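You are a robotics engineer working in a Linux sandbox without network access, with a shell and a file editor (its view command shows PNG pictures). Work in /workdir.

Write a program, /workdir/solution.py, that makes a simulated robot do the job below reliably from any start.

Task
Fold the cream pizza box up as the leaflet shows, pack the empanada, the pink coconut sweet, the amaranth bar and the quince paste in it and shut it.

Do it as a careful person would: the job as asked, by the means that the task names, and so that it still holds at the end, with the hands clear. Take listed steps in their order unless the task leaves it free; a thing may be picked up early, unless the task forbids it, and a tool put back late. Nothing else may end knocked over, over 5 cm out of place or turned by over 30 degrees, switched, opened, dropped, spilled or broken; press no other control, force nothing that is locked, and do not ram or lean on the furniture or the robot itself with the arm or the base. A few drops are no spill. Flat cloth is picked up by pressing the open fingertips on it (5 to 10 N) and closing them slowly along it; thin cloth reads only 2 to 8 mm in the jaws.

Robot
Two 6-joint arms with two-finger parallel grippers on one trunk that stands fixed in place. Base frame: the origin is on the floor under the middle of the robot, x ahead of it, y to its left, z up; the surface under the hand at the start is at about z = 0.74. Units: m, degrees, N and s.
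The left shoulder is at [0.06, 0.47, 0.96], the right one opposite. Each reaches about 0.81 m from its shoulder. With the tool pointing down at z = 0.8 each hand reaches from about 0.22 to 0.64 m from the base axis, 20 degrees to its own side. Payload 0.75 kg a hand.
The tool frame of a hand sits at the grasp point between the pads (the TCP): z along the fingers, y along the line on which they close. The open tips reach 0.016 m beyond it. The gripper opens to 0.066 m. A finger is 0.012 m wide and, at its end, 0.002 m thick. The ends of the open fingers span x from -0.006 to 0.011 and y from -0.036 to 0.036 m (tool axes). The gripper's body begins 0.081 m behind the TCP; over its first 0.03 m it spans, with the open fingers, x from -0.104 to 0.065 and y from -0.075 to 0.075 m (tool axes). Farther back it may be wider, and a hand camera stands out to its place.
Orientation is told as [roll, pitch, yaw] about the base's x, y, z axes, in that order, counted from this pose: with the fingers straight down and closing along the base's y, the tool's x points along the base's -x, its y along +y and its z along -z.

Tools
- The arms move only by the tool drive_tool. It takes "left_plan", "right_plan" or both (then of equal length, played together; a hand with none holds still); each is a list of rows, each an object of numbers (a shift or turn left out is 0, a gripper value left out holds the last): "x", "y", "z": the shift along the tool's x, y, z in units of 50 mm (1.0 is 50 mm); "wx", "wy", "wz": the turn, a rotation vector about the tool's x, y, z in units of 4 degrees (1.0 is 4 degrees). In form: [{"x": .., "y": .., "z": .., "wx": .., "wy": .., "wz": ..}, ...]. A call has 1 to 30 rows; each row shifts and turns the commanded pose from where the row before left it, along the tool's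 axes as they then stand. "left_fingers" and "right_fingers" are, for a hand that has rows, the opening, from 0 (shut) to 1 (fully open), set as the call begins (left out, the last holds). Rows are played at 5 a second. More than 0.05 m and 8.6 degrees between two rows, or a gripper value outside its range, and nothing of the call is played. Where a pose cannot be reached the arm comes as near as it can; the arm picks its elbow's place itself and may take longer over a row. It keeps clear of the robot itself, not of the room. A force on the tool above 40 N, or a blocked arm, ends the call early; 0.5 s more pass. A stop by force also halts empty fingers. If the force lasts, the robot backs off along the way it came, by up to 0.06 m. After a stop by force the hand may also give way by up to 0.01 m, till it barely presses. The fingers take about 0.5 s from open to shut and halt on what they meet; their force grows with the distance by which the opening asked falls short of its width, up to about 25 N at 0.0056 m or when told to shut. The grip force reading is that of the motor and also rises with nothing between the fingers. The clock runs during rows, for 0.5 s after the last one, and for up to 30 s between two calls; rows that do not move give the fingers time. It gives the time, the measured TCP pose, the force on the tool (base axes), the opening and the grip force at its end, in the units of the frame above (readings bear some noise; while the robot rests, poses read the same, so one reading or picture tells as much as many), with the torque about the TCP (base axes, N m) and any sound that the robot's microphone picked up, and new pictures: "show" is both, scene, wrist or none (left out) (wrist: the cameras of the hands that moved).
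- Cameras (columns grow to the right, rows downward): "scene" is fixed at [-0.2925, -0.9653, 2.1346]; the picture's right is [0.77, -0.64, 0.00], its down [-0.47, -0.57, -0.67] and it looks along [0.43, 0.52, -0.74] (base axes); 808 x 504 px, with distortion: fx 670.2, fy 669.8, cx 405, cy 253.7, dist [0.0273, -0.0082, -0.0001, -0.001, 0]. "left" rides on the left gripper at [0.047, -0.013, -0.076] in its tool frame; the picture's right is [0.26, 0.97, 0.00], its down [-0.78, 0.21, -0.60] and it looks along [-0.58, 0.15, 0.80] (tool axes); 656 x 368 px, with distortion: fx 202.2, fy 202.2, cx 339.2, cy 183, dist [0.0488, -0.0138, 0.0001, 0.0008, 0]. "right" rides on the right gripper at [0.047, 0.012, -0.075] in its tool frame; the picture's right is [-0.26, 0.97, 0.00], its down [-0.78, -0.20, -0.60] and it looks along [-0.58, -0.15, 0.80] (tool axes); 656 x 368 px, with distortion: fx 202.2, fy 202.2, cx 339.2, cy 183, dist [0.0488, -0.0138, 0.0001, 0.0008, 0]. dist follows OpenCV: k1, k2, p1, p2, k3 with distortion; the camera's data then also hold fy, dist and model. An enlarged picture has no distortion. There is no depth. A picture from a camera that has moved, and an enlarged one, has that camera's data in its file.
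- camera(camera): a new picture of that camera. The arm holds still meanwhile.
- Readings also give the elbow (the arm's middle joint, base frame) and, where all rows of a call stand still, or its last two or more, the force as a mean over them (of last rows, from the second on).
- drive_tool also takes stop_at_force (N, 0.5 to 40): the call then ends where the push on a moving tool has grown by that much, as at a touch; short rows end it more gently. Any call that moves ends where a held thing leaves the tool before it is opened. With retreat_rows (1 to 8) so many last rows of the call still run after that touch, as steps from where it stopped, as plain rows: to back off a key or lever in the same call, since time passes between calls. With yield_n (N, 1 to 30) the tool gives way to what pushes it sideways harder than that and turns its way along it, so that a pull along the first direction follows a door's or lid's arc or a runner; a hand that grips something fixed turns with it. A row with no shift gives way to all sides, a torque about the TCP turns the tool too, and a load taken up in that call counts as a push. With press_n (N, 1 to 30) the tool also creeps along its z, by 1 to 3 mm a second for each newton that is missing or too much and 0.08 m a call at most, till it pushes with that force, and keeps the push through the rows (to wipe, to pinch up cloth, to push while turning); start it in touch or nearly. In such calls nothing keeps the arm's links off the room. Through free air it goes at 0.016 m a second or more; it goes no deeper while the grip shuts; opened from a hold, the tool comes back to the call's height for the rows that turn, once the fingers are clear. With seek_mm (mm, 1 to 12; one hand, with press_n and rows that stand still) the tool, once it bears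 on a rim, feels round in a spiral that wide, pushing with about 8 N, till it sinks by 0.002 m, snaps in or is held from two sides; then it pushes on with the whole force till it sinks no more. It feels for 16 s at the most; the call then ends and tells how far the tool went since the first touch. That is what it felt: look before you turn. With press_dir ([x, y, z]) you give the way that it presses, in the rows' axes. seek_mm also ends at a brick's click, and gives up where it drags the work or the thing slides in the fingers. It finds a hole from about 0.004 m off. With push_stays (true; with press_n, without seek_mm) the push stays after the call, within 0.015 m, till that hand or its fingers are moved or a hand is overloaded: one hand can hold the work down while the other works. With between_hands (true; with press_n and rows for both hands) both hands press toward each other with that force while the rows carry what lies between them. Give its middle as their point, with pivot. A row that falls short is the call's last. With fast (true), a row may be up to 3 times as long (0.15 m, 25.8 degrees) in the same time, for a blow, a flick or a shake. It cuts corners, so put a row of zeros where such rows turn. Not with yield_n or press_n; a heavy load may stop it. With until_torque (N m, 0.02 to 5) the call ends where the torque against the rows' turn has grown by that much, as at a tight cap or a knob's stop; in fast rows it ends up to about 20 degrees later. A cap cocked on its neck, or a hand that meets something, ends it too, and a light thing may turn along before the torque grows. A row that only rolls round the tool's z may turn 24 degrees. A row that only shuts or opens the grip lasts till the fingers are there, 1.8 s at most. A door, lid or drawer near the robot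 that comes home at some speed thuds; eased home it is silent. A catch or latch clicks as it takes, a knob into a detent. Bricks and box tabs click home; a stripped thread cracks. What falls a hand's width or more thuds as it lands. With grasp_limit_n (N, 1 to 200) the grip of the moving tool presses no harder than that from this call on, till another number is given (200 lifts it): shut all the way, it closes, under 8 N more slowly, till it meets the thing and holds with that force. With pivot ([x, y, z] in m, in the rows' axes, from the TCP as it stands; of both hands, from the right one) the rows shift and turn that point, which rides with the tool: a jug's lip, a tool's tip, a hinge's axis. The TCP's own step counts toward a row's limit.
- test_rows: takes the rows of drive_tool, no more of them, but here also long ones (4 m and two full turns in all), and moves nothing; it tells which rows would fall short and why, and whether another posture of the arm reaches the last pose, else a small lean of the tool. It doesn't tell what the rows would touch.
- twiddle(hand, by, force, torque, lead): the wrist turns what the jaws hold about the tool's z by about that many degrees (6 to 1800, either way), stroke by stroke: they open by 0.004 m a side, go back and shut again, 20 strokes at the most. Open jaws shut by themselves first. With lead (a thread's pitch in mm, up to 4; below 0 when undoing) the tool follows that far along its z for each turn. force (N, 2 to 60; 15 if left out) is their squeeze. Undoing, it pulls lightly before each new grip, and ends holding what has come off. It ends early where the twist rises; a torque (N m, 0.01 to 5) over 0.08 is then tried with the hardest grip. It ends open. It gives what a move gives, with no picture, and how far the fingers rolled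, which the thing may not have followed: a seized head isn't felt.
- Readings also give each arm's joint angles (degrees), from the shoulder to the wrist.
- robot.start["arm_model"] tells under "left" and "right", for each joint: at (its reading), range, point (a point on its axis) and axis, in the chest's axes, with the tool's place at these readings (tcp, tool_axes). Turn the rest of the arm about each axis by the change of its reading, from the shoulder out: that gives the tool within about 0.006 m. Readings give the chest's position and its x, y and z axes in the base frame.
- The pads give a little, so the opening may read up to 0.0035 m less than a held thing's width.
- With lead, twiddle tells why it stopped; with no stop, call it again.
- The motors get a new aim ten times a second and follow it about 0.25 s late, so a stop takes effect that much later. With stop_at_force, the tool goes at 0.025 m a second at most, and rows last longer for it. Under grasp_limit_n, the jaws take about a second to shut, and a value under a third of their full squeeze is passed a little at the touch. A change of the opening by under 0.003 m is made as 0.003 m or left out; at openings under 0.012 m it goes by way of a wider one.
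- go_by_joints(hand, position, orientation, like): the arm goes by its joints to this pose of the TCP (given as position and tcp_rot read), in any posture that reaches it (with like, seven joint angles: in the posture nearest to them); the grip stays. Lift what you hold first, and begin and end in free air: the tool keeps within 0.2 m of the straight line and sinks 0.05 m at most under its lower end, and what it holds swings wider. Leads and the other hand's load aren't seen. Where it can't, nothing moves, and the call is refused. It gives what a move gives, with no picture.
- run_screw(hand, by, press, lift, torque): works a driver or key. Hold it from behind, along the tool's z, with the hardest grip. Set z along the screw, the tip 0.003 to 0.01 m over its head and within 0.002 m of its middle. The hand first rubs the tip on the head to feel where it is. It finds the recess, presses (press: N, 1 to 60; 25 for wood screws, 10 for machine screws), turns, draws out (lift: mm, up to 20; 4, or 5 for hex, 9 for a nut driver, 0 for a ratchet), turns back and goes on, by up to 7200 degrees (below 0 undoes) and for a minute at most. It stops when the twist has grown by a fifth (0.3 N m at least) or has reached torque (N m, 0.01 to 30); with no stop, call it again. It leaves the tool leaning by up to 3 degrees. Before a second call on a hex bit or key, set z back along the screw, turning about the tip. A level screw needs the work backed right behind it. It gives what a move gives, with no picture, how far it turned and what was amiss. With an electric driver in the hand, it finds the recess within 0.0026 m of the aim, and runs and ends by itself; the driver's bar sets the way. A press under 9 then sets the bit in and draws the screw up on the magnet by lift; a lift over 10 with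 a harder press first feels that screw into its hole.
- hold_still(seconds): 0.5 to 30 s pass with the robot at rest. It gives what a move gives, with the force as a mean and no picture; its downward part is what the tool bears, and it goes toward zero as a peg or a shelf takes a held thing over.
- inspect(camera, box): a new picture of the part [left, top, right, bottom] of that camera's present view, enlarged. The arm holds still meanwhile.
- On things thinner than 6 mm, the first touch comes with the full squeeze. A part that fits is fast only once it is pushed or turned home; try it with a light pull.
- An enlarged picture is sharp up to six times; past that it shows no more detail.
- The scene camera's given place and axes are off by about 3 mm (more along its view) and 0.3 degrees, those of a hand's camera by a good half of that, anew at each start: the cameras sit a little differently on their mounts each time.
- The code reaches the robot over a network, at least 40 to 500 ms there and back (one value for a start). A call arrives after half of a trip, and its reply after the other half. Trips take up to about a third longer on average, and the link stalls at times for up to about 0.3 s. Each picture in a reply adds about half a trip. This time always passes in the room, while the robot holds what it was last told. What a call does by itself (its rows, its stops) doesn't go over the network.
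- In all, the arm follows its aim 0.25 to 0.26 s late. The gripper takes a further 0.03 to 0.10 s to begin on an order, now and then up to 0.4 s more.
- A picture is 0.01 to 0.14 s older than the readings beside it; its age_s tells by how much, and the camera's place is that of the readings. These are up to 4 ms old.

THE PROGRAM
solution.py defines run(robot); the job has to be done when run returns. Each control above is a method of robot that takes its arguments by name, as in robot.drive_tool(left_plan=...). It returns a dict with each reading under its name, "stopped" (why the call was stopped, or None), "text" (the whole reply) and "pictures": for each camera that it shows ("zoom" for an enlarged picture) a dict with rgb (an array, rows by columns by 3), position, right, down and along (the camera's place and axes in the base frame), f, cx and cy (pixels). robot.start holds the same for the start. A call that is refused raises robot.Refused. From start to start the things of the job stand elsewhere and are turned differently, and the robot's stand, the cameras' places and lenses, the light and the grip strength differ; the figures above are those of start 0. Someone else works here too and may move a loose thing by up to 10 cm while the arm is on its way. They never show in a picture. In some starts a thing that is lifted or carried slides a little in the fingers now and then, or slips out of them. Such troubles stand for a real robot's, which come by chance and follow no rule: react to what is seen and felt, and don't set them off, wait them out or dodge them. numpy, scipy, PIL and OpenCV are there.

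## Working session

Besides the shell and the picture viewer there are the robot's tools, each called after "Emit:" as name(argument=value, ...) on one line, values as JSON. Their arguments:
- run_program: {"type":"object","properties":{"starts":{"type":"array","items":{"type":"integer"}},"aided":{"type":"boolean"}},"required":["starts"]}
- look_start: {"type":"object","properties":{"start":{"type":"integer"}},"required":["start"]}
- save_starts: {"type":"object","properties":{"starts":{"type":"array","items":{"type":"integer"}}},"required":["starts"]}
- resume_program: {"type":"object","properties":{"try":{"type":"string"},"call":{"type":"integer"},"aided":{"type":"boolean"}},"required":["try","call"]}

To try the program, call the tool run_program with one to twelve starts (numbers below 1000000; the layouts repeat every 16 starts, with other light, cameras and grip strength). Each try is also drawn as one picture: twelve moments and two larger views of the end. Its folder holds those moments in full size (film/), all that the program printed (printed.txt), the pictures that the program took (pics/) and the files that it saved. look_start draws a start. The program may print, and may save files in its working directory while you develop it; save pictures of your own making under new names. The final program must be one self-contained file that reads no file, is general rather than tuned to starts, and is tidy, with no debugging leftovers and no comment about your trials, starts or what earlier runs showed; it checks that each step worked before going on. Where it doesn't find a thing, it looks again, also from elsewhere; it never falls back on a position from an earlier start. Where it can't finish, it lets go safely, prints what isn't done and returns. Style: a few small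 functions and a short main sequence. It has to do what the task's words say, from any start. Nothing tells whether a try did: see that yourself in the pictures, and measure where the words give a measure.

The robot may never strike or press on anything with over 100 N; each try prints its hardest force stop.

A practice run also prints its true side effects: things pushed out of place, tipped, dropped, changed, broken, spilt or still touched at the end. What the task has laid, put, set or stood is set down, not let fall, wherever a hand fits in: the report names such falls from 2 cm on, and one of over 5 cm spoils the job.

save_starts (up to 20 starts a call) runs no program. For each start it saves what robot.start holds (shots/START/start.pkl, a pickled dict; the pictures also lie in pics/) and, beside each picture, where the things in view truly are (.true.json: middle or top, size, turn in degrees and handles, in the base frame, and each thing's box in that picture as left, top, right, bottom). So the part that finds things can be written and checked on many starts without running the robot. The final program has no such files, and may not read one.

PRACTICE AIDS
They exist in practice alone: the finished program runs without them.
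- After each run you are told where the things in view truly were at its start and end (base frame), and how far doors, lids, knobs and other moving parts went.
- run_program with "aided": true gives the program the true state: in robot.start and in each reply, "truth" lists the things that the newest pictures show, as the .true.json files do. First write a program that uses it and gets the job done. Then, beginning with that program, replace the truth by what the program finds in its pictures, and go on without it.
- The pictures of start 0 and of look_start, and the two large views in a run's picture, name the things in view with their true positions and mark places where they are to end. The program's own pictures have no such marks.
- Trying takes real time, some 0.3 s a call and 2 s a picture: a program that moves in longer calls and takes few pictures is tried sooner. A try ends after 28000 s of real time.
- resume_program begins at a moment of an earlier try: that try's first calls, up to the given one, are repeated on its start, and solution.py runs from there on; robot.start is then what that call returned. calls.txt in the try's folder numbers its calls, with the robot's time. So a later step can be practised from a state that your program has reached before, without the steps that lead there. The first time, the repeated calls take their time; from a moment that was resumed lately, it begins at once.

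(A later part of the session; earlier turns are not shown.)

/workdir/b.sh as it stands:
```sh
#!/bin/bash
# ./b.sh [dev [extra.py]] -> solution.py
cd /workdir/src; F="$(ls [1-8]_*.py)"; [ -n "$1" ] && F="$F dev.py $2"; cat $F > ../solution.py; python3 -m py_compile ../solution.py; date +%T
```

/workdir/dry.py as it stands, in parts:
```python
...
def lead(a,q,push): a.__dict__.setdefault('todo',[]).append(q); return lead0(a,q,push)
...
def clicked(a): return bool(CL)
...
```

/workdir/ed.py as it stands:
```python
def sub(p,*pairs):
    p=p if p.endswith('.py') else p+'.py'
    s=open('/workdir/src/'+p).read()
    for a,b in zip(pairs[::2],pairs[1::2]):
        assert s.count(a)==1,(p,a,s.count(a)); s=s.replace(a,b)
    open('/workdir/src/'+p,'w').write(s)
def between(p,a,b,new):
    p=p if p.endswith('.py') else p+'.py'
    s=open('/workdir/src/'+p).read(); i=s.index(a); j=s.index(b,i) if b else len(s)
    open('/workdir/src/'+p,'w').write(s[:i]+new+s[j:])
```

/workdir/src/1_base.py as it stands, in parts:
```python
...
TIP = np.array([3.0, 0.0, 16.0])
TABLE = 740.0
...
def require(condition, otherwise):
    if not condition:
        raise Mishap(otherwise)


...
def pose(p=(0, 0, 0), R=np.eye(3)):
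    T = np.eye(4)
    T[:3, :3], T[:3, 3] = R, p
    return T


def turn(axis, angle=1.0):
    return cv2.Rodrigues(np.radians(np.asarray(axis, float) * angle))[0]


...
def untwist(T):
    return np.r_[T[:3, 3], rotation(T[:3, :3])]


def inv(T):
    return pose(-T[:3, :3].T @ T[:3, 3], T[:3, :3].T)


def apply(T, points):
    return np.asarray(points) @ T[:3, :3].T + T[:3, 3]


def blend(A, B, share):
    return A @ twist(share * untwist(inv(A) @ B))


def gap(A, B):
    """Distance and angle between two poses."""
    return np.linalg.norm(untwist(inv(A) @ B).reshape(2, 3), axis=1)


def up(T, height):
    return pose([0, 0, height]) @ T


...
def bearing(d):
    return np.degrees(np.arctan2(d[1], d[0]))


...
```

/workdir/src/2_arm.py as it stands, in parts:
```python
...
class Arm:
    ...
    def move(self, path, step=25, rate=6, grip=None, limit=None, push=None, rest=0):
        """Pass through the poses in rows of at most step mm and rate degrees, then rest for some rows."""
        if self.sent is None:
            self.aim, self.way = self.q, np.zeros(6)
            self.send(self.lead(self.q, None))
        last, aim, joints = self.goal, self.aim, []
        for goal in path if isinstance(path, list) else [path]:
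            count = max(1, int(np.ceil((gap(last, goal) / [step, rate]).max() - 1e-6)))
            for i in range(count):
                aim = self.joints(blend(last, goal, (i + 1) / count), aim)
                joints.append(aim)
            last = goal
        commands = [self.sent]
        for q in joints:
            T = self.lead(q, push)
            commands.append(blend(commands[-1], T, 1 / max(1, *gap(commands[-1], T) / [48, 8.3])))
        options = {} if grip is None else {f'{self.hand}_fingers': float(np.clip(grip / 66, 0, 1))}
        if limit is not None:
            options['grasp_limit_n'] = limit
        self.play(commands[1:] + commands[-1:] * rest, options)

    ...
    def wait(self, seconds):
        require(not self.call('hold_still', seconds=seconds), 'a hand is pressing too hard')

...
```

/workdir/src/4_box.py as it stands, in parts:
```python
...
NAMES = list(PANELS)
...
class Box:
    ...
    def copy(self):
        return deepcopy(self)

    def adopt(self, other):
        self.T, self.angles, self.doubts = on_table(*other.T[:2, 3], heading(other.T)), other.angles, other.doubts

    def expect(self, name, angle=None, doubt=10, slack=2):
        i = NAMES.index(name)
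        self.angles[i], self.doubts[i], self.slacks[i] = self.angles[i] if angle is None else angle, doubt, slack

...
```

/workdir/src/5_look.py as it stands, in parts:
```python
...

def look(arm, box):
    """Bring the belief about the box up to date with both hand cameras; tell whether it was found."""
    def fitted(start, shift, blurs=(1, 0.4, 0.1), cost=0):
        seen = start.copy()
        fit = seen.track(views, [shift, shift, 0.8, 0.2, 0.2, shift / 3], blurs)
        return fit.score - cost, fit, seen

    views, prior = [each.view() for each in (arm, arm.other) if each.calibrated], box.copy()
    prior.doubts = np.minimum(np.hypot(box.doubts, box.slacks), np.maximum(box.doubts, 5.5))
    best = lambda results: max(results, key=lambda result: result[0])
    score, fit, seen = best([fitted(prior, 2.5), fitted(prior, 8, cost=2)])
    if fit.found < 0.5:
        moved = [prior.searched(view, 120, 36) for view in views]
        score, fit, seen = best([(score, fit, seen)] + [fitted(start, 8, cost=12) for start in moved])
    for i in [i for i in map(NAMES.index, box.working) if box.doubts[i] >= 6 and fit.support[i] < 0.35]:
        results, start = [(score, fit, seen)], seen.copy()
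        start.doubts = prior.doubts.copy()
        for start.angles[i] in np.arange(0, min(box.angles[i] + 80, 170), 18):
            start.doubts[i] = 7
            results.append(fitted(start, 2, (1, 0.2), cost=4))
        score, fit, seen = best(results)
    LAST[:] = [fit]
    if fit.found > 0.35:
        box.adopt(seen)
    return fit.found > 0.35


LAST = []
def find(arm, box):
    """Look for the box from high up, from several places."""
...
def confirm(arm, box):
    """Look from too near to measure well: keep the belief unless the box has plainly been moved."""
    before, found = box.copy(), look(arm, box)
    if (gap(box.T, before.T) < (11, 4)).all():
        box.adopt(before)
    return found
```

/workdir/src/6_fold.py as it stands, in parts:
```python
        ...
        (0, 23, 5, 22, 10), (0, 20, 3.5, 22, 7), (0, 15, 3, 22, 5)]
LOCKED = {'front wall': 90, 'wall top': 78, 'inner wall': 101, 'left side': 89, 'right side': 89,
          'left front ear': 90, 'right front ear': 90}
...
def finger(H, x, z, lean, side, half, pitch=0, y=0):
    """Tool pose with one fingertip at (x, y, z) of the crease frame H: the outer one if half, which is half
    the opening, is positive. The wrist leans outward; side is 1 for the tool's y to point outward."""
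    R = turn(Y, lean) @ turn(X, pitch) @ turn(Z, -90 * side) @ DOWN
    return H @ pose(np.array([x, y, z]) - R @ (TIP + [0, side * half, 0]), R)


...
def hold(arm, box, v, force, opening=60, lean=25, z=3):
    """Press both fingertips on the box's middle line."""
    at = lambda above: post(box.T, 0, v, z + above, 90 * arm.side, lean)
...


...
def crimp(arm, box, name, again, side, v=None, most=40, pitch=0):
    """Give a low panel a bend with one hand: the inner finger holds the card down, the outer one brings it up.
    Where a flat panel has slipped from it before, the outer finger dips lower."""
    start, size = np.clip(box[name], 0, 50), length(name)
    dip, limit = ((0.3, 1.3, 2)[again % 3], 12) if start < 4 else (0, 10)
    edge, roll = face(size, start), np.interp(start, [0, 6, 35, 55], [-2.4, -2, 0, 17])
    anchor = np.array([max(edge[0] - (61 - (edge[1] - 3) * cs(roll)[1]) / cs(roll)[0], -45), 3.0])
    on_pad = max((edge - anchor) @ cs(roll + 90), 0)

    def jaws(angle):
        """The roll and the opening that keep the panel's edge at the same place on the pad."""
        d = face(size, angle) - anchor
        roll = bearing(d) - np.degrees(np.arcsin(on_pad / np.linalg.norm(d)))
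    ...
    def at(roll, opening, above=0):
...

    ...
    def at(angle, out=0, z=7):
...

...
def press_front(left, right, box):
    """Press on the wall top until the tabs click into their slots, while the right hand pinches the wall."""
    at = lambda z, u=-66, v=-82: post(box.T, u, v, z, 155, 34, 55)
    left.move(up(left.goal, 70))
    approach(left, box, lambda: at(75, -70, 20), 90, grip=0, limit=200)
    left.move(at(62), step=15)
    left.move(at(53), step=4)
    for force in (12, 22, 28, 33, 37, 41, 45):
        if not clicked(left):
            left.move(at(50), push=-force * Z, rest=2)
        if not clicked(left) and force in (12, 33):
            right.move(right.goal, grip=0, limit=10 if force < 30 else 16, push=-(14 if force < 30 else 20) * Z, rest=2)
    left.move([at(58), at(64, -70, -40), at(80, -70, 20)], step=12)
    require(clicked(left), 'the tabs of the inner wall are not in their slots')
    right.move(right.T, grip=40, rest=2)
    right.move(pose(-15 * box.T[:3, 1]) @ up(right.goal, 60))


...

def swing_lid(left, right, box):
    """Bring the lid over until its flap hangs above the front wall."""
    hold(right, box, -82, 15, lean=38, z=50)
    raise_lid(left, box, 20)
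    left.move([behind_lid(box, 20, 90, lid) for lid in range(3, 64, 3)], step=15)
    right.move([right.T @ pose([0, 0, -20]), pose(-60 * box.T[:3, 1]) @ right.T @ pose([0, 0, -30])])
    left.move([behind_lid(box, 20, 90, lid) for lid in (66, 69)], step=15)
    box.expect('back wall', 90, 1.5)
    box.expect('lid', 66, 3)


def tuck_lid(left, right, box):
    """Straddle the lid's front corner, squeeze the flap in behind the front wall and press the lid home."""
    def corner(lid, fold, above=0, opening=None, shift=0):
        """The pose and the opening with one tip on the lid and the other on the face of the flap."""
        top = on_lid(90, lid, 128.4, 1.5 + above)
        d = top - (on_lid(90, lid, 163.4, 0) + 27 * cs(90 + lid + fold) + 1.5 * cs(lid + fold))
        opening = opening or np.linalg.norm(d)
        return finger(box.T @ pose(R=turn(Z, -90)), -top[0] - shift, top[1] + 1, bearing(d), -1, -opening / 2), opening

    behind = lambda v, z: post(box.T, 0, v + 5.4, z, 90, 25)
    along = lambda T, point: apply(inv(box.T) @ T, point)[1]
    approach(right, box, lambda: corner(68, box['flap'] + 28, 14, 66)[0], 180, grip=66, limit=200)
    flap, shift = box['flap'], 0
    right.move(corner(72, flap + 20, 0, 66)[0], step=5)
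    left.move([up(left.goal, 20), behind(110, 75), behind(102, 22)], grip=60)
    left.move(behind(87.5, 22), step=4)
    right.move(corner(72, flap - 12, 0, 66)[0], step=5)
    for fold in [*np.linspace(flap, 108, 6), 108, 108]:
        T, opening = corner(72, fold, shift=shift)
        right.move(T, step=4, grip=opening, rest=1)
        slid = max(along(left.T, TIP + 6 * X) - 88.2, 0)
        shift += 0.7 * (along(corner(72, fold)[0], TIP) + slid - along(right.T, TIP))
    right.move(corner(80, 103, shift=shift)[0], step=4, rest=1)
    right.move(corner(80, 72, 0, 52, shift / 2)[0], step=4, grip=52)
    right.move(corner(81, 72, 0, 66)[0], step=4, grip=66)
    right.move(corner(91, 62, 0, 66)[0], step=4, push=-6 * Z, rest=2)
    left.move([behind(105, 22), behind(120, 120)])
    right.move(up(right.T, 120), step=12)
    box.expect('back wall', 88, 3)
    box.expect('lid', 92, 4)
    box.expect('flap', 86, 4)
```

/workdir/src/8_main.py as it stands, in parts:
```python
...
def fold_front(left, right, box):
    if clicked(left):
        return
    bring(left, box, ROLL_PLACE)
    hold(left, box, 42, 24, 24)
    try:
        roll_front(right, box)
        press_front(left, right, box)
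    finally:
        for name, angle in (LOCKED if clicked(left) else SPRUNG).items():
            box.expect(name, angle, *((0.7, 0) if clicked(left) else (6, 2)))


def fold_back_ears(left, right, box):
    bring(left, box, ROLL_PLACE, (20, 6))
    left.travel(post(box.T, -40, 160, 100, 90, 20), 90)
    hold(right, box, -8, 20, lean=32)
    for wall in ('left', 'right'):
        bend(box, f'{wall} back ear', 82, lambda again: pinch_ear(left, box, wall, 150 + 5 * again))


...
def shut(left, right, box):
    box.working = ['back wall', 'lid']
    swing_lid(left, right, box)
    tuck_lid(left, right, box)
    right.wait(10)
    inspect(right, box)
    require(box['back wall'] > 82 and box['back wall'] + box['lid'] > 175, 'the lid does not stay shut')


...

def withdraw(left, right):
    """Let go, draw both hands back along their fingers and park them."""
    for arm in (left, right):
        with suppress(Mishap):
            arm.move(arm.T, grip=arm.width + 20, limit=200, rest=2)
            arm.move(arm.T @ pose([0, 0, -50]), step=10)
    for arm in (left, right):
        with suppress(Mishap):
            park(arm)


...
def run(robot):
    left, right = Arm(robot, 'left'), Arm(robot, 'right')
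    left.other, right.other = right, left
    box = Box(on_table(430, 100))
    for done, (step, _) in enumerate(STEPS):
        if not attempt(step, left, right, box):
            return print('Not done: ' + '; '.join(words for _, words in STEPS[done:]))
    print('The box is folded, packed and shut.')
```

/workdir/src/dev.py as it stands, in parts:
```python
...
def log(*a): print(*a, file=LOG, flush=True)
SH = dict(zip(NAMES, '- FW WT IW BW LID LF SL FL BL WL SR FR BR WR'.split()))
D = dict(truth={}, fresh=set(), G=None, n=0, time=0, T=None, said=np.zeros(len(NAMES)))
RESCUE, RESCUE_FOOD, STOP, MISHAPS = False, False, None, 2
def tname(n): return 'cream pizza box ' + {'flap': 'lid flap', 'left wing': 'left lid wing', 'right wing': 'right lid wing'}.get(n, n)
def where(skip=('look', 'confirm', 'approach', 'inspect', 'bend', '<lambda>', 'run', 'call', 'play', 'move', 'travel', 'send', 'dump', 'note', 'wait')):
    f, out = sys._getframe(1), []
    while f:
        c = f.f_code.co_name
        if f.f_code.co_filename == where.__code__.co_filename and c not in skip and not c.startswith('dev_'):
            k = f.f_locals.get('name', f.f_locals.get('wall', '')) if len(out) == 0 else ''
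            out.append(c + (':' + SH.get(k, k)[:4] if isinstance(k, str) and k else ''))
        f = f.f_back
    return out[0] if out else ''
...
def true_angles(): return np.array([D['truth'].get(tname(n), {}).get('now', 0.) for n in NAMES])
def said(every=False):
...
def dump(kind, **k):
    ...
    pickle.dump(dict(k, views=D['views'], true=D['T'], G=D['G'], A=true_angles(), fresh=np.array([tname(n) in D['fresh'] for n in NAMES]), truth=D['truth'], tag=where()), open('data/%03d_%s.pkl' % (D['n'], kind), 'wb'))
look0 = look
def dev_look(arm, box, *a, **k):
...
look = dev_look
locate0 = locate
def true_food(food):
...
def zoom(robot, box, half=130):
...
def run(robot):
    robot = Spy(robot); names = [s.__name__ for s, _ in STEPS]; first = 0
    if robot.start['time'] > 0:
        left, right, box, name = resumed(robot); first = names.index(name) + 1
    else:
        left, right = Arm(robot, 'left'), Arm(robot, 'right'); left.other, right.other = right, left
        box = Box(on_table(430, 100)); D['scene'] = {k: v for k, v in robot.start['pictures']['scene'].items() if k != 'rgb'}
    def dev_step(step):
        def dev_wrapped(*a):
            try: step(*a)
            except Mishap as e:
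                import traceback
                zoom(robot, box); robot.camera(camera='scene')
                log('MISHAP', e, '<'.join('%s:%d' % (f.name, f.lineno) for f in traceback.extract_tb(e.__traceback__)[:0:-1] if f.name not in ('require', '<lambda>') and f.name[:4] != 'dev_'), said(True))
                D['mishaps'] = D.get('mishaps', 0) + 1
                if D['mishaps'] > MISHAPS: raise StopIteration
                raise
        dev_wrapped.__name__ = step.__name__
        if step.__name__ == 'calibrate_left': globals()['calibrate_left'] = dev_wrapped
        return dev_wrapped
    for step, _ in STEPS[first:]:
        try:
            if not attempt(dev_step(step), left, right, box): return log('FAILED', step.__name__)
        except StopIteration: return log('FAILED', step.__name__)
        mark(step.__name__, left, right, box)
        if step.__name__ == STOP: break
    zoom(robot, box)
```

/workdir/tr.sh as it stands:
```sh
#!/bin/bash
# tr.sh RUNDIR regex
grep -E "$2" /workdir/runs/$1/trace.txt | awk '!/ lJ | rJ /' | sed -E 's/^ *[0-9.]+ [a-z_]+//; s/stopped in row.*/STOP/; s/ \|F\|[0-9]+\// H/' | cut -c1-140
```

```bash
cd /workdir && cat > tmp/e.py <<'EOF'
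from ed import *
sub('2_arm', '''            T = self.lead(q, push)
            commands.append(blend(commands[-1], T, 1 / max(1, *gap(commands[-1], T) / [48, 8.3])))
''', '''            start, T = commands[-1], self.lead(q, push)
            count = int(np.ceil(max(1, *gap(start, T) / [48, 8.3])))
            commands += [blend(start, T, (i + 1) / count) for i in range(count)]
''')
between('5_look', 'def look(arm, box):', '    def fitted(', '''def perceive(arm, box):
    """The share of the box's edges that both hand cameras find, and the state of the box that fits them best."""
''')
sub('5_look', '''    LAST[:] = [fit]
    if fit.found > 0.35:
        box.adopt(seen)
    return fit.found > 0.35


LAST = []
''', '''    return fit.found, seen


def look(arm, box):
    """Bring the belief about the box up to date; tell whether it was found."""
    found, seen = perceive(arm, box)
    if found > 0.35:
        box.adopt(seen)
    return found > 0.35


''')
between('5_look', '''    before, found = box.copy(), look(arm, box)''', None, '''    found, seen = perceive(arm, box)
    if (gap(box.T, seen.T) < (11, 4)).all():
        return found > 0.15
    if found > 0.35:
        box.adopt(seen)
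    return found > 0.35

''')
between('dev', 'look0 = look', 'locate0 = locate', '''perceive0 = perceive
def dev_look(arm, real):
    D['views'], D['fresh'] = [], set(); prior = real.copy()
    found, box = perceive0(arm, real); ok = found > 0.35
    dump('look', prior=prior.__dict__, args=((), {}))
    if D['T'] is None: log(D['n'], where(), '%.2f' % found); return found, box
    T, A = D['G'] @ D['T'], true_angles(); fresh = np.array([tname(n) in D['fresh'] for n in NAMES])
    e, da = untwist(inv(T) @ box.T)[[0, 1, 5]], (box.angles - A) * fresh
    bad = not ok or np.abs(e / [3, 3, 1.7]).max() > 1 or np.abs(da).max() > 6
    moved = untwist(inv(prior.T) @ T)[[0, 1, 5]]; s = said()
    if bad or s or np.abs(moved / [5, 5, 2.5]).max() > 1:
        log(D['n'], where(), s, *(['moved %s' % moved.round().astype(int)] if np.abs(moved / [5, 5, 2.5]).max() > 1 else []),
            *(['| OFF' if ok else '| LOST %.2f' % found, e.round().astype(int), *['%s%+d' % (SH[n], d) for n, d in zip(NAMES, da) if abs(d) > 6]] if bad else []))
    return found, box
perceive = dev_look
''')
sub('dev', "skip=('look', ", "skip=('look', 'perceive', ")
sub('6_fold', '''    left.move([at(58), at(64, -70, -40), at(80, -70, 20)], step=12)
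    require(clicked(left), 'the tabs of the inner wall are not in their slots')
    right.move(right.T, grip=40, rest=2)
    right.move(pose(-15 * box.T[:3, 1]) @ up(right.goal, 60))
''', '''    if clicked(left):
        left.move(at(50), push=-25 * Z)
        level_front(right, box)
    left.move(at(51), push=-8 * Z)
    left.move([at(58), at(64, -70, -40), at(80, -70, 20)], step=12)
    require(clicked(left), 'the tabs of the inner wall are not in their slots')


def level_front(arm, box):
    """Let go of the front wall and press its top down level."""
    top = pose(2 * box.T[:3, 1]) @ up(arm.T, TABLE + 53 - apply(arm.T, TIP)[2])
    arm.move(arm.T, grip=30, limit=200, rest=2)
    arm.move(up(top, 12))
    arm.move(up(top, 12), grip=0, rest=2)
    arm.move(top, step=4)
    for force in (14, 22, 28, 28, 12):
        arm.move(up(top, -1), push=-force * Z, rest=2)
    arm.move([up(top, 12), pose(-15 * box.T[:3, 1]) @ up(top, 25)], step=12)
''')
sub('6_fold', "'wall top': 78, 'inner wall': 101", "'wall top': 88, 'inner wall': 92")
sub('8_main', '''    print('The box is folded, packed and shut.')''', '''    withdraw(left, right)
    print('The box is folded, packed and shut.')''')
EOF
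PYTHONPATH=. python3 tmp/e.py; grep -n LAST ev.py dry.py; ./tr.sh 071_start44 'swing_lid|tuck_lid' | head -50; ./tr.sh 071_start37 'swing_lid|tuck_lid' | head -30
```

```text
ev.py:16:    return f[14:17]+':'+f[-12:-9],d['tag'],ok,untwist(inv(T.T)@b.T)[[0,1,5]],(b.angles-d['A'])*d['fresh'],w,b.doubts,LAST[0],t
:1113 l21 +[21,21,88.6] -[21,21,88.6] w0.0 g26 F[-8,9,4] H15 LID60 
:1114 r4 +[29,-168,69.6] -[-31,-166,70.7] w60.0 g0 F[10,4,-7] H11  
:1115 l2 +[21,18,80.6] -[21,18,80.6] w0.0 g26 F[-7,9,4] H12 LID67 
:715 r4 +[31,-170,164.8] -[-29,-168,166.0] w60.0 g0 F[-1,1,-8] H12  
:715 r16 +[2,-27,178.0] -[3,-85,146.2] w66.0 g0 F[-9,-9,-1] H9  
:719 r3 +[1,-29,110.3] -[1,-87,79.1] w66.0 g0 F[3,0,5] H8 LID74 LF67 
:1133 r4 +[1,-38,89.8] -[1,-100,69.2] w66.0 g0 F[-10,-10,2] H7 LID73 LF63 
:1134 l8 +[-31,109,25.3] -[30,109,25.4] w60.2 g0 F[-6,7,5] H9  
:1135 l4 +[-30,93,24.9] -[31,93,25.3] w60.2 g0 F[-8,9,3] H10  
:1136 r3 +[1,-38,90.3] -[0,-103,84.6] w66.0 g0 F[-10,-10,2] H12  
:1139 r3 +[1,-37,89.4] -[1,-90,80.4] w54.0 g0 F[11,10,-2] H10  
:1139 r2 +[1,-37,88.3] -[1,-86,76.5] w51.1 g1 F[11,9,-4] H10 LID75 LF69 
:1139 r2 +[1,-36,87.9] -[1,-82,74.2] w48.2 g1 F[12,10,-2] H10 LF79 
:1139 r2 +[1,-36,87.7] -[1,-79,72.2] w45.5 g0 F[10,9,-4] H9 LID77 LF87 
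:1139 r2 +[1,-35,88.3] -[1,-74,71.4] w42.8 g1 F[11,7,-3] H8 LID78 LF96 
:1139 r2 +[1,-36,88.0] -[1,-72,70.3] w40.1 g1 F[10,7,-3] H9 LF102 
:1139 r2 +[1,-35,88.1] -[1,-71,70.2] w40.1 g1 F[-6,-8,-0] H8 LF104 box389,-52,3 
:1139 r2 +[1,-34,88.3] -[1,-70,70.5] w40.1 g1 F[-8,-10,3] H7  
:1142 r7 +[1,-40,71.2] -[1,-73,49.5] w40.0 g1 F[3,-0,6] H6 LID85 LF101 
:1143 r2 +[1,-31,72.1] -[1,-80,53.2] w51.8 g0 F[-10,-8,3] H6 LF91 box387,-57,2 
:1144 r3 +[1,-19,77.8] -[1,-80,52.8] w65.2 g0 F[9,12,0] H4  box388,-68,3 
:1145 r9 +[5,-16,78.9] -[4,-71,46.3] w64.3 g0 F[-7,-4,34] H5 WT89 IW92 LF105 
:1146 l5 +[-31,143,124.5] -[29,143,124.7] w60.2 g0 F[0,-1,-7] H35 WT91 IW90 
:1147 r13 +[7,-13,194.1] -[7,-70,160.7] w65.8 g0 F[-1,-1,-9] H6 LID83 LF92 box386,-72,3 
:1113 l29 +[19,23,85.6] -[19,23,85.6] w0.0 g26 F[-10,11,2] H20 LID85 
:1114 r4 +[37,-162,73.9] -[-23,-163,73.8] w59.8 g0 F[11,4,-7] H13  
:1115 l2 +[19,19,77.3] -[19,19,77.3] w0.0 g26 F[-9,10,2] H13  
:715 r4 +[38,-164,164.0] -[-22,-165,164.0] w59.8 g0 F[-1,1,-7] H13  
:715 r18 +[2,-28,182.7] -[3,-81,143.3] w65.8 g0 F[-6,-5,1] H9  
:719 r3 +[-2,-29,109.9] -[-1,-82,70.2] w65.8 g0 F[4,1,4] H9  
:1133 r4 +[0,-37,90.0] -[0,-96,60.3] w65.8 g0 F[-10,-8,2] H8  
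:1134 l8 +[-30,110,25.8] -[30,110,26.0] w60.4 g0 F[-7,8,3] H10  
:1135 l4 +[-30,94,25.2] -[30,94,25.6] w60.4 g0 F[-9,9,2] H10  
:1136 r3 +[0,-37,88.8] -[-0,-101,72.1] w65.8 g0 F[-10,-8,0] H12  
:1139 r4 +[1,-37,88.7] -[1,-81,73.2] w46.8 g0 F[11,10,-4] H11  
:1139 r2 +[1,-35,89.6] -[1,-78,72.8] w46.8 g0 F[10,8,-4] H10  
:1139 r2 +[1,-35,88.9] -[1,-76,72.2] w43.8 g0 F[11,10,-4] H9  
:1139 r2 +[1,-35,89.1] -[1,-76,71.5] w43.9 g0 F[9,9,-4] H8  
:1139 r2 +[1,-38,88.4] -[1,-75,70.9] w41.3 g1 F[11,6,-4] H9  
:1139 r2 +[1,-40,87.2] -[1,-75,70.1] w39.0 g2 F[-1,-6,6] H10  box388,-70,3 
:1139 r2 +[2,-40,85.9] -[1,-75,68.8] w39.2 g3 F[-9,-14,3] H9  
:1139 r2 +[2,-40,85.3] -[1,-75,68.1] w39.4 g4 F[-10,-17,5] H10  box389,-67,3 
:1142 r7 +[2,-43,70.8] -[1,-76,49.9] w39.2 g3 F[3,-11,13] H11 LID91 LF94 WL91 WR93 box390,-64,3 
:1143 r3 +[-0,-33,72.5] -[0,-81,53.5] w52.1 g0 F[0,-0,-7] H7 WT90 LF88 box387,-71,2 
:1144 r4 +[1,-24,78.0] -[1,-85,52.9] w65.3 g0 F[9,10,1] H5  box386,-83,3 
:1145 r9 +[2,-27,83.9] -[0,-85,53.1] w65.2 g0 F[0,-1,2] H3 WT91 LF87 box393,-78,4 STOP
:1113 l30 +[19,21,83.9] -[19,21,83.9] w0.0 g26 F[-8,10,3] H15 LID94 LF84 
:1114 r4 +[28,-161,77.4] -[-32,-161,77.5] w60.0 g0 F[9,4,-7] H12  
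:1115 l2 +[20,18,76.0] -[20,18,76.0] w0.0 g26 F[-9,11,3] H11  
:715 r4 +[28,-162,168.4] -[-32,-162,168.7] w60.0 g0 F[-1,1,-8] H14  
:1113 l21 +[20,20,87.4] -[20,20,87.4] w0.0 g23 F[-10,11,5] H12 BW90 LID61 BR90 
:1114 r4 +[29,-167,75.4] -[-31,-166,76.2] w60.2 g0 F[11,5,-7] H15  
:1115 l2 +[21,16,79.2] -[21,16,79.2] w0.0 g22 F[-11,13,4] H13 LID69 BL90 
:715 r4 +[28,-168,167.2] -[-32,-167,168.2] w60.2 g0 F[-1,-0,-8] H15  
:715 r16 +[-0,-28,182.0] -[-0,-86,150.6] w65.9 g0 F[-9,-9,-0] H12  
:719 r3 +[-1,-30,115.1] -[-0,-88,84.5] w65.9 g0 F[2,0,6] H10 LID72 LF65 
:1133 r4 +[0,-38,94.5] -[0,-101,74.6] w65.9 g0 F[-10,-10,2] H9 LF62 
:1134 l8 +[-31,106,25.2] -[29,106,25.1] w59.8 g0 F[-8,8,5] H13  
:1135 l4 +[-31,91,23.7] -[28,92,23.9] w59.8 g0 F[-10,11,3] H10 LID70 
:1136 r3 +[-0,-37,94.1] -[-0,-103,89.0] w65.9 g0 F[-10,-12,0] H13  box398,-40,1 
:1139 r3 +[1,-38,91.8] -[1,-91,83.0] w54.1 g0 F[12,12,-3] H13 LID72 
:1139 r2 +[-0,-38,92.0] -[-0,-88,80.8] w51.2 g0 F[10,8,-3] H14 LF68 
:1139 r2 +[-0,-36,92.2] -[-0,-83,78.8] w48.3 g0 F[11,8,-3] H15 BW89 LID74 LF79 
:1139 r2 +[-0,-36,92.5] -[-0,-78,77.3] w45.4 g0 F[11,9,-4] H12 LF87 
:1139 r2 +[0,-35,92.3] -[0,-74,75.5] w42.9 g2 F[11,8,-5] H12 BW86 LID77 LF93 
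:1139 r2 +[0,-34,92.1] -[0,-70,74.4] w40.3 g1 F[11,9,-4] H12 LF102 
:1139 r2 +[0,-35,91.9] -[0,-71,74.4] w40.0 g1 F[1,-2,-5] H11  
:1139 r2 +[0,-33,92.7] -[-0,-70,74.8] w40.3 g1 F[-4,-7,-0] H10 LF104 
:1142 r7 +[0,-40,74.9] -[0,-74,53.5] w40.0 g1 F[3,0,6] H8 LID84 LF100 
:1143 r2 +[-1,-34,76.4] -[-0,-83,57.7] w52.2 g0 F[-10,-9,4] H8 LID82 LF92 box397,-44,1 
:1144 r3 +[0,-35,74.6] -[1,-96,50.3] w65.9 g0 F[11,11,-4] H7  
:1145 r9 +[1,-38,54.5] -[2,-96,23.9] w65.9 g0 F[3,3,5] H5 BW87 LID92 LF88 
:1146 l5 +[-33,128,122.2] -[27,129,122.3] w59.8 g0 F[-3,2,-7] H6  
:1147 r11 +[1,-41,172.2] -[2,-100,142.1] w65.9 g0 F[-3,-0,-9] H7  
```

```bash
cd /workdir && cat ev.py | head -40; grep -h "moved" runs/0[67]*/log.txt | grep -v "bring\|calib" | awk '{print}' | grep -E "moved \[[^]]*[0-9]{2}" | head -30; ls runs/071_start44
```

```text
"""ev.py mode runs... : re-run look on recorded pictures. mode 0: recorded priors; 1: perturbed"""
import os; os.environ['OMP_NUM_THREADS']=os.environ['OPENBLAS_NUM_THREADS']='1'
exec(open('/workdir/vt.py').read()); cv2.setNumThreads(1)
from multiprocessing import Pool
mode=int(sys.argv[1]); files=sum([sorted(glob.glob('/workdir/runs/%s*/data/*look.pkl'%r)) for r in sys.argv[2:]],[])
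def one(f):
    d=load(f); P,T=d['P'],d['TB']; rng=np.random.default_rng(hash(f[-12:-9].encode()[-1])+int(f[-12:-9])*10+mode)
    if 'slacks' not in d['prior']:
        P.slacks=np.where(np.abs(d['A'])>3,2.,0)
        for i,n in enumerate(NAMES):
            if 'ear' in n and d['A'][PARENTS[i]]>50 and d['A'][i]<30: P.doubts[i]=max(P.doubts[i],5); P.slacks[i]=2
    w=(P.doubts>=6)&(P.slacks>0)
    if mode:
        P.T=T.T@twist(rng.normal(size=6)*[4,4,0,0,0,1.5]*(2.2 if rng.random()<.25 else 1)); P.angles=P.angles+w*rng.normal(size=15)*(30 if rng.random()<.25 else 6)
    t=time.time(); ok,b=relook(d,P); t=time.time()-t
    return f[14:17]+':'+f[-12:-9],d['tag'],ok,untwist(inv(T.T)@b.T)[[0,1,5]],(b.angles-d['A'])*d['fresh'],w,b.doubts,LAST[0],t
with Pool(2) as p: R=p.map(one,files,1)
for n,tag,ok,e,da,w,db,fit,t in R:
    if not ok or np.abs(e/[2.5,2.5,1.5]).max()>1 or np.abs(da*w).max()>5 or np.abs(da).max()>12:
        print(n,tag,'' if ok else 'LOST','f%.2f s%d'%(fit.found,fit.score),e,*['%s%+d%s(%.0f,%.1f)'%(SH[k],da[i],'*'*int(w[i]),db[i],fit.support[i]) for i,k in enumerate(NAMES) if abs(da[i])>(5 if w[i] else 9)])
E=np.array([r[3] for r in R if r[2]]); W=np.concatenate([r[4][r[5]] for r in R if r[2]]); F=np.array([r[7].found for r in R])
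print(len(R),'pose rms',np.sqrt((E**2).mean(0)),'worked rms %.1f med %.1f'%(np.sqrt((W**2).mean()),np.median(np.abs(W))),'found pct',np.percentile(F,[2,10,50]).round(2).tolist(),'time %.1f'%np.mean([r[8] for r in R]))
22 crimp:SR SR22 moved [-15  -1   1]
54 turn_ear:left SL82 FL72 moved [-2 20  0]
57 turn_ear:righ SR82 FR2 moved [-27  15  -8] | OFF [-1 -1  1] FR+81
54 pinch_ear:righ BR79 moved [ -7 -26  -4]
56 pinch_ear:righ  moved [ -8 -21  -5]
66 pinch_ear:righ  moved [ -6 -25  -4]
68 pinch_ear:righ  moved [ -8 -26  -5]
80 pinch_ear:righ  moved [ -6 -27  -4]
82 pinch_ear:righ  moved [ -7 -28  -5]
60 find:IW FW52 WT7 IW86 SL85 FL83 SR84 moved [ 5 36  2] | OFF [-4 -1 -1] WT+7 IW-18
50 find:IW IW91 SL84 FL82 SR85 moved [ 8 28  3] | OFF [-4 -2  0] IW-22
60 find:IW IW85 SL44 SR78 FR76 moved [-25  22   2] | OFF [ 2 -1  1] SL+42
73 crimp:WR WR25 moved [-11   0   3]
14 crimp:SR SR26 moved [-13  -1   1]
69 find:IW FW52 WT12 IW89 SL84 FL82 FR84 moved [-1 10  1]
74 find:IW FW52 WT27 IW88 moved [ 0 12  1] | OFF [-1 -1  0] WT-9 IW+6
51 find:IW FW52 WT19 IW90 SL84 FL82 FR84 moved [ 1 10  1]
56 find:IW FW52 WT19 IW90 SL84 FL82 SR85 moved [ 4 11  2]
54 find:IW FW49 IW89 SL84 FL82 SR84 FR82 moved [-1 11  0] | OFF [ 0 -2  1] WT+8 IW-12
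62 find:IW FW52 WT31 IW85 SL85 FL84 SR85 moved [ 4 10  2] | OFF [-3  0 -1] WT-13 IW+10
51 find:IW FW51 WT20 IW88 FL83 SR82 FR81 moved [ 1 11  1]
49 find:IW FW51 WT14 IW92 FL83 SR84 FR82 moved [ 0 11  1]
40 crimp:IW BL54 SR88 BR70 moved [10 -2 -2] | OFF [-2  0  0] BL+13 SR-9
68 find:IW FW51 WT10 IW86 FL82 FR82 moved [ 0 11  1] | OFF [-3 -2  0] IW-12
73 find:IW FW51 WT11 IW86 FL82 moved [ 2 11  1] | OFF [-3 -2  0] IW-12
102 put  moved [-12  -6  -5]
12 crimp:SR SR24 moved [-14  -1   1]
123 shut WT90 IW90 BW86 LID83 LF92 moved [ -2 -20   0] | OFF [ 0 -1  0] WT-12 IW+11
65 crimp:LF  moved [  1 -10   0]
calls.txt
data
film
film.png
log.txt
pics
printed.txt
solution.py
trace.txt
```

```bash
cd /workdir && cat > tmp/e.py <<'EOF'
from ed import *
sub('6_fold', "def corner(lid, fold, above=0, opening=None, shift=0):", "def corner(lid, fold, above=0, opening=None, shift=(0, 0)):",
 "        return finger(box.T @ pose(R=turn(Z, -90)), -top[0] - shift, top[1] + 1, bearing(d), -1, -opening / 2), opening",
 "        v, z = top + shift\n        return finger(box.T @ pose(R=turn(Z, -90)), -v, z + 1, bearing(d), -1, -opening / 2), opening",
 "    along = lambda T, point: apply(inv(box.T) @ T, point)[1]", "    where = lambda T, point: apply(inv(box.T) @ T, point)[1:]",
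 "flap, shift = box['flap'], 0", "flap, shift = box['flap'], np.zeros(2)",
 '''        slid = max(along(left.T, TIP + 6 * X) - 88.2, 0)
        shift += 0.7 * (along(corner(72, fold)[0], TIP) + slid - along(right.T, TIP))
    right.move(corner(80, 103, shift=shift)[0], step=4, rest=1)
    right.move(corner(80, 72, 0, 52, shift / 2)[0], step=4, grip=52)
    right.move(corner(81, 72, 0, 66)[0], step=4, grip=66)
''', '''        slid = max(where(left.T, TIP + 6 * X)[0] - 88.2, 0)
        miss = where(corner(72, fold)[0], TIP) + [slid, 0] - where(right.T, TIP)
        shift = np.clip(shift + [0.7, 0.4] * miss, [-25, -5], [25, 5])
    right.move(corner(79, 103, shift=shift)[0], step=4, rest=1)
    right.move(corner(79, 72, 0, 52, shift * [0.5, 1])[0], step=4, grip=52)
    right.move(corner(80, 72, 0, 66, shift * [0, 1])[0], step=4, grip=66)
''',
 '''    right.move(up(right.T, 120), step=12)
    box.expect('back wall', 88, 3)
    box.expect('lid', 92, 4)
    box.expect('flap', 86, 4)
''', '',
 "Where a flat panel has slipped from it before, the outer finger dips lower.", "Where a flat panel has slipped from it before, the outer finger dips by another amount.",
 "(0.3, 1.3, 2)[again % 3]", "(0.3, 1.3, -0.5)[again % 3]")
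between('8_main', "    swing_lid(left, right, box)", "    right.wait(10)", '''    if box['back wall'] + box['lid'] < 150:
        swing_lid(left, right, box)
        tuck_lid(left, right, box)
    else:
        hold(right, box, -45, 8, z=52)
    right.move(up(right.T, 120), step=12)
    for name, angle in (('back wall', 88), ('lid', 92), ('flap', 86)):
        box.expect(name, angle, 4)
''')
sub('dev', "    zoom(robot, box)\n\n" if False else "        if step.__name__ == STOP: break\n", "        if step.__name__ == STOP: break\n    else: withdraw(left, right); robot.camera(camera='scene'); log('END', said(True))\n")
EOF
PYTHONPATH=. python3 tmp/e.py; grep -n "def where\|where(" src/[1-8]*.py | head; sed -i 's/where = lambda T, point/on_box = lambda T, point/; s/where(left.T/on_box(left.T/; s/where(corner/on_box(corner/; s/where(right.T/on_box(right.T/' src/6_fold.py; ./b.sh dev; cat dry.py | head -70
```

```text
src/3_view.py:40:        robot = (red < np.where(blue > 0.72 * red, 0.42, 0.3) * np.percentile(red, 95)).astype(np.uint8)
src/4_box.py:109:            depth = (1.5 - start[2]) / np.where(np.abs(along[:, 2]) < 1e-6, 1e-6, along[:, 2])
src/4_box.py:110:            depths.append(np.where((depth > 0) & (panel_at(start + depth[:, None] * along) == i), depth, np.inf))
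src/4_box.py:126:        inset = np.where((crease > 0) & (slant > 0), 1.5 * np.tan(np.radians(self.angles[crease].clip(0, 110)) / 2), 0)
src/4_box.py:129:        front = np.where(others, self.depths(eye, unit(near - eye)), np.inf).min(1)
src/4_box.py:131:        backed = np.isfinite(np.where(others, self.depths(eye, unit(middle + 3.5 * across - eye)), np.inf).min(1))
src/4_box.py:134:        kind = np.where(cut | ~backed, 1, 0)
src/4_box.py:166:        step = np.where(kind[:, None] == 0, 0.6 * np.abs(step), kind[:, None] * step)
src/4_box.py:167:        odds = np.log(0.4 + (np.maximum(step, 0) / 0.045) ** 2) * np.where(kind == 0, 0.4, 1)[:, None]
src/6_fold.py:416:        slid = max(where(left.T, TIP + 6 * X)[0] - 88.2, 0)
01:01:50
"""Offline: run the steps with arms that follow perfectly; report reach and clearances per function."""
import sys, pickle, glob, numpy as np
from scipy.spatial import cKDTree
for f in sorted(glob.glob('/workdir/src/[1-8]_*.py')): exec(compile(open(f).read(),f,'exec'))
def block(x,y,z,s=9): return np.stack(np.meshgrid(*[np.linspace(a,b,max(2,int(abs(b-a)/s)+1)) for a,b in (x,y,z)]),-1).reshape(-1,3)
def cloud(w,hand):
    F=[[x,s*y,16-d] for s in (1,-1) for d in np.arange(0,88,6.) for x in np.linspace(-3-.37*d,9+.25*d,4) for y in (w/2+.08*min(d,60),w/2+min(2+.42*d,26))]
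    c=-13 if hand=='left' else 12
    return np.array(F),np.vstack([block((-18,18),(-76,76),(-72,-97)),block((-28,28),(-30,30),(-97,-165)),block((25,66),(c-22,c+22),(-72,-112)),block((-105,-68),(-22,22),(-95,-135)),block((-68,-28),(-15,15),(-115,-135))])
LIM={'low':45,'-xmax':-590,'platf':20,'limit':4,'j5':20,'apart':36,'-reach':-565,'card':10}
stats={}
def place():
    f=sys._getframe(); st=[]
    while f:
        if '/src/' in f.f_code.co_filename and '2_arm' not in f.f_code.co_filename and f.f_code.co_name not in('<lambda>','bend','approach','inspect','run'): st.append(f'{f.f_code.co_name}:{f.f_lineno}')
        f=f.f_back
    return '<'.join(st)
def note(k,v,x=''):
    if v<LIM[k.split()[-1]]:
        d=stats.setdefault(place(),{})
        if v<d.get(k,(9e9,))[0]: d[k]=(v,x)
GRID=np.stack([*np.meshgrid(np.arange(-135,136,7.),np.arange(-195,341,7.)),np.full((77,39),1.5)],-1).reshape(-1,3); GP=panel_at(GRID)
def check(a,q):
    C=[]
    for b,qq in ((a,q),(a.other,a.other.q)):
        T=b.true(qq); F,B=cloud(b.width,b.hand); _,p,_=b.chain(qq)
        C.append((apply(T,np.vstack([F,B])),np.vstack([np.linspace(p[2],p[4],25),np.linspace(p[4],apply(T,[0,0,-150]),5)]),apply(T,B),p))
    h=a.hand[0]; P,_,Bw,p=C[0]
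    note(h+' low',Bw[:,2].min()-740); note(h+' -xmax',-(P[:,0]-np.maximum(P[:,2]-740,0)*.3).max()) if P[P[:,0].argmax(),1]>-230 else 0
    note(h+' platf',np.hypot(np.maximum(Bw[:,0]-185,0),np.maximum(Bw[:,2]-840,0)).min())
    note(h+' limit',np.minimum(q-a.low,a.high-q).min(),' q%s'%q.astype(int)); note(h+' j5',abs(q[4])); note(h+' -reach',-np.linalg.norm(p[4]-p[1]))
    if BOX:
        fr=BOX[0].frames(); W=np.vstack([apply(fr[i],GRID[GP==i]) for i in range(15)]); note(h+' card',cKDTree(W).query(Bw)[0].min())
    for i,j,m in ((0,0,0),(1,0,35),(0,1,35),(1,1,70)): note('apart',cKDTree(C[0][i]).query(C[1][j])[0].min()-m)
lead0=Arm.lead
def lead(a,q,push): a.__dict__.setdefault('todo',[]).append(q); return lead0(a,q,push)
def play(a,commands,options):
    if a.hand+'_fingers' in options: a.width=options[a.hand+'_fingers']*66
    for q in a.todo: check(a,q)
    N[0]+=1; N[1]+=len(commands); a.todo=[]; a.q=a.aim; a.sent=commands[-1]
N=[0,0,0]; BOX=[]
def send(a,T): a.sent=T
Arm.lead,Arm.play,Arm.send,Arm.wait=lead,play,send,lambda a,s:None
def look(arm,box,*a,**k): N[2]+=1; return True
def hover(arm,food):
    for l in LOOKOUTS: arm.travel(post(on_table(0,0),*l),130,grip=66)
    T=up(on_table(*FOODAT),9); arm.travel(up(grasp(food,T,30),55),90); return T
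FOODAT=(597,-330,113)
def holding(a): return True
PK=[]
def packed(v,b,f): PK.append(1); return True
Arm.view=lambda a:None
CL=[]
def clicked(a): return bool(CL)
pf0=press_front
def press_front(*a): CL.append(1); pf0(*a)
def locate(*a): return None
def calibrate(arm,box,play,n=0,c0=calibrate):
    try: c0(arm,box,play)
    except Mishap as e:
        if 'reach' in str(e): raise
def sight(*a): return None
def white_balance(v): return np.ones(3)
class Stub: start=pickle.load(open('/workdir/shots/1/start.pkl','rb'))
if __name__=='__main__':
    left,right=Arm(Stub,'left'),Arm(Stub,'right'); left.other,right.other=right,left
    box=Box(on_table(*map(float,sys.argv[1:4])) if len(sys.argv)>3 else on_table(430,63,1)); BOX.append(box)
    try:
        for step,_ in STEPS:
            step(left,right,box)
```

```bash
cd /workdir; D=runs/071_start37; t=$(grep "^MARK fold_front_ears " $D/log.txt | cut -d' ' -f3); awk -v t=$t '$4=="hold_still" && ($2-t)^2<0.02 {print $1}' $D/calls.txt; echo "STOP, MISHAPS = 'fold_front', 0" > src/x_stop.py; ./b.sh dev x_stop.py
```

```text
359
01:01:57
```

Emit:
resume_program(try="071_start37", call=359, aided=true)

```text
start 37: the program ran to its end; ended at 700 s after 69 calls; force stops 0; side effects: none; picture: runs/073_start37/film.png
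truly, at the start (base frame, m): cream pizza box middle [0.449, 0.079, 0.741], turned 15.0 degrees; empanada middle [0.457, -0.247, 0.759], turned 40.0 degrees; cream pizza box inside top [0.449, 0.081, 0.743], turned 15.0 degrees; pink coconut sweet middle [0.517, -0.309, 0.759], turned -50.0 degrees; amaranth bar middle [0.438, -0.375, 0.758], turned 36.0 degrees; quince paste middle [0.379, -0.314, 0.758], turned 44.0 degrees; cream pizza box left side middle [0.347, 0.051, 0.741], turned to 0.0 degrees (shut 90.0, open 0.0); cream pizza box left front ear middle [0.377, -0.057, 0.741], turned to -0.0 degrees (shut 90.0, open 0.0); cream pizza box left back ear middle [0.318, 0.158, 0.741], turned to 0.0 degrees (shut 90.0, open 0.0); cream pizza box front wall middle [0.479, -0.028, 0.741], turned to -0.0 degrees (shut 90.0, open 0.0); cream pizza box wall top middle [0.486, -0.055, 0.741], turned to -0.0 degrees (shut 90.0, open 0.0); cream pizza box back wall middle [0.42, 0.186, 0.741], turned to -0.0 degrees (shut 90.0, open 0.0); cream pizza box inner wall middle [0.493, -0.082, 0.741], turned to 0.0 degrees (shut 90.0, open 0.0); cream pizza box left lid wing middle [0.298, 0.266, 0.741], turned to 0.0 degrees (shut 90.0, open 0.0); cream pizza box right side middle [0.552, 0.107, 0.741], turned to 0.0 degrees (shut 90.0, open 0.0); sweets board middle [0.448, -0.312, 0.744], turned -50.0 degrees
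truly, at the end (base frame, m): cream pizza box middle [0.392, 0.028, 0.742], turned 1.0 degrees; empanada middle [0.457, -0.247, 0.759], turned 40.0 degrees; cream pizza box inside top [0.392, 0.03, 0.743], turned 1.0 degrees; pink coconut sweet middle [0.517, -0.309, 0.759], turned -50.0 degrees; amaranth bar middle [0.438, -0.375, 0.758], turned 36.0 degrees; quince paste middle [0.379, -0.314, 0.758], turned 44.0 degrees; cream pizza box wall top middle [0.393, -0.055, 0.791], turned to 85.7 degrees (shut 90.0, open 0.0); cream pizza box left side middle [0.31, 0.027, 0.766], turned to 89.1 degrees (shut 90.0, open 0.0); cream pizza box front wall middle [0.393, -0.059, 0.766], turned to 89.4 degrees (shut 90.0, open 0.0); cream pizza box inner wall middle [0.393, -0.051, 0.767], turned to 93.4 degrees (shut 90.0, open 0.0); cream pizza box left front ear middle [0.34, -0.056, 0.766], turned to 89.6 degrees (shut 90.0, open 0.0); cream pizza box right side middle [0.474, 0.029, 0.766], turned to 89.1 degrees (shut 90.0, open 0.0); cream pizza box back wall middle [0.391, 0.139, 0.741], turned to -0.0 degrees (shut 90.0, open 0.0); cream pizza box right back ear middle [0.448, 0.125, 0.766], turned to 62.5 degrees (shut 90.0, open 0.0); cream pizza box left lid wing middle [0.293, 0.248, 0.742], turned to 0.0 degrees (shut 90.0, open 0.0); cream pizza box lid middle [0.389, 0.245, 0.741], turned to 0.0 degrees (shut 90.0, open 0.0)
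truly, parts that move: cream pizza box left side turns from 90 (shut) to 0 (open) degrees: 0 at the start, 0 to 140.3 on the way, 89.1 at the end; cream pizza box left front ear turns from 90 (shut) to 0 (open) degrees: -0 at the start, -25.3 to 136.4 on the way, 89.6 at the end; cream pizza box left back ear turns from 90 (shut) to 0 (open) degrees: 0 at the start, -12 to 133.9 on the way, 62.4 at the end; cream pizza box front wall turns from 90 (shut) to 0 (open) degrees: -0 at the start, -0.1 to 90.6 on the way, 89.4 at the end; cream pizza box wall top turns from 90 (shut) to 0 (open) degrees: -0 at the start, -0 to 87.2 on the way, 85.7 at the end; cream pizza box back wall turns from 90 (shut) to 0 (open) degrees: -0 at the start, -0 to 0.1 on the way, -0 at the end; cream pizza box inner wall turns from 90 (shut) to 0 (open) degrees: 0 at the start, 0 to 146.8 on the way, 93.4 at the end; cream pizza box left lid wing turns from 90 (shut) to 0 (open) degrees: 0 at the start, 0 to 0 on the way, 0 at the end
```

```bash
cd /workdir && ./tr.sh 073_start37 'roll_front|press_front|level_front' | tail -32; cat runs/073_start37/log.txt | tail -5
```

```text
:1025 r6 +[52,-55,55.5] -[52,-94,42.0] w41.6 g2 F[-11,-10,9] H19 FW87 IW95 SL79 FL95 SR79 FR95 
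:1025 r5 +[52,-53,52.5] -[51,-90,45.8] w37.8 g6 F[-9,-8,15] H18 FW89 IW99 SL81 FL97 SR81 FR97 
:1025 r4 +[48,-66,22.8] -[47,-98,21.3] w32.6 g2 F[-11,-9,8] H19 FW90 WT18 IW133 SL88 FL90 SR88 FR90 
:1025 r2 +[47,-69,19.2] -[47,-97,18.8] w27.8 g3 F[-11,-8,8] H18 WT28 IW131 
:1025 r2 +[46,-72,15.7] -[46,-95,15.7] w23.0 g3 F[14,18,1] H18 WT37 IW128 
:1025 r2 +[45,-73,18.2] -[46,-93,18.4] w19.8 g2 F[-2,2,-1] H18 WT40 IW126 
:1025 r2 +[46,-75,17.8] -[46,-90,17.9] w14.7 g2 F[15,21,-1] H18 WT44 box391,24,0 
:1027 r7 +[46,-81,16.8] -[46,-89,16.9] w8.3 g20 F[-19,-16,6] H18 WT57 IW122 SL89 SR89 
:1031 r4 +[47,-80,15.9] -[47,-89,16.5] w8.6 g21 F[-19,-19,12] H18 WT59 IW120 
:1041 l4 +[-14,41,75.9] -[10,41,75.8] w24.3 g0 F[-3,2,-7] H24  
:720 l1 +[-13,41,77.6] -[11,41,77.5] w24.3 g0 F[-2,1,-7] H23  
:720 l11 +[-69,18,79.1] -[-69,18,79.1] w0.0 g21 F[4,-13,-5] H19  
:724 l1 +[-70,19,79.4] -[-70,19,79.4] w0.0 g21 F[5,-12,-5] H17  box393,26,1 
:1043 l7 +[-66,-81,65.0] -[-66,-81,65.0] w0.0 g21 F[-4,14,2] H16  
:1044 l3 +[-66,-83,56.3] -[-66,-83,56.3] w0.0 g22 F[1,-4,4] H15  
:1047 l3 +[-66,-84,55.6] -[-66,-84,55.6] w0.0 g21 F[0,1,10] H15  
:1049 r3 +[46,-81,15.7] -[46,-89,16.4] w8.6 g21 F[-10,-8,15] H11  
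:1047 l3 +[-66,-83,55.3] -[-66,-83,55.3] w0.0 g21 F[5,-13,20] H18 WT60 IW119 
:1047 l3 +[-66,-82,53.6] -[-66,-82,53.6] w0.0 g21 F[8,-15,22] H13 WT79 IW101 
:1051 l1 +[-66,-82,53.6] -[-66,-82,53.6] w0.0 g21 F[4,-6,20] H14  
:1061 r3 +[44,-72,11.3] -[44,-102,13.7] w30.1 g0 F[17,19,-6] H20  
:1062 r3 +[45,-69,63.7] -[45,-99,66.0] w30.1 g0 F[-2,-2,-6] H22  
:1063 r3 +[45,-82,69.1] -[45,-82,69.1] w0.0 g22 F[-3,-4,-6] H21  
:1064 r3 +[44,-83,53.5] -[44,-83,53.5] w0.0 g22 F[-3,-4,4] H21  
:1066 r3 +[44,-83,52.2] -[44,-83,52.2] w0.0 g22 F[9,10,15] H20 WT82 IW98 
:1066 r3 +[44,-83,51.7] -[44,-83,51.7] w0.0 g22 F[14,16,24] H20 WT84 IW96 
:1066 r3 +[44,-83,51.4] -[44,-83,51.4] w0.0 g22 F[5,5,25] H20 WT86 IW94 
:1066 r3 +[44,-83,51.3] -[44,-83,51.3] w0.0 g22 F[5,6,26] H20  
:1066 r3 +[44,-83,51.8] -[44,-83,51.8] w0.0 g22 F[-11,-12,10] H22  
:1067 r5 +[46,-99,77.7] -[46,-99,77.7] w0.0 g23 F[18,19,-3] H21  
:1053 l1 +[-66,-81,53.7] -[-66,-81,53.7] w0.0 g21 F[3,-9,8] H24  box392,27,1 
:1054 l11 +[-70,15,83.8] -[-70,15,83.8] w0.0 g21 F[4,-13,-4] H20 FW89 
50 bring  | OFF [ 0 -4  0]
54 press_front FW90 WT59 IW120 SL89 FL90 SR89 FR90
  TEXT 682.1 heard: click, click
MARK fold_front 700.2 [392.  28.] 1 FW89 WT86 IW93 SL89 FL90 BL62 SR89 FR90 BR62 16:13
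```

```bash
cd /workdir && cat > tmp/e.py <<'EOF'
from ed import *
sub('6_fold', "top = pose(2 * box.T[:3, 1])", "top = pose(3 * box.T[:3, 1])", "(14, 22, 28, 28, 12)", "(14, 22, 28, 31, 12)")
sub('dev', "False, False, None, 2", "False, False, None, 3")
EOF
PYTHONPATH=. python3 tmp/e.py; ./b.sh dev
```

```text
01:17:24
```

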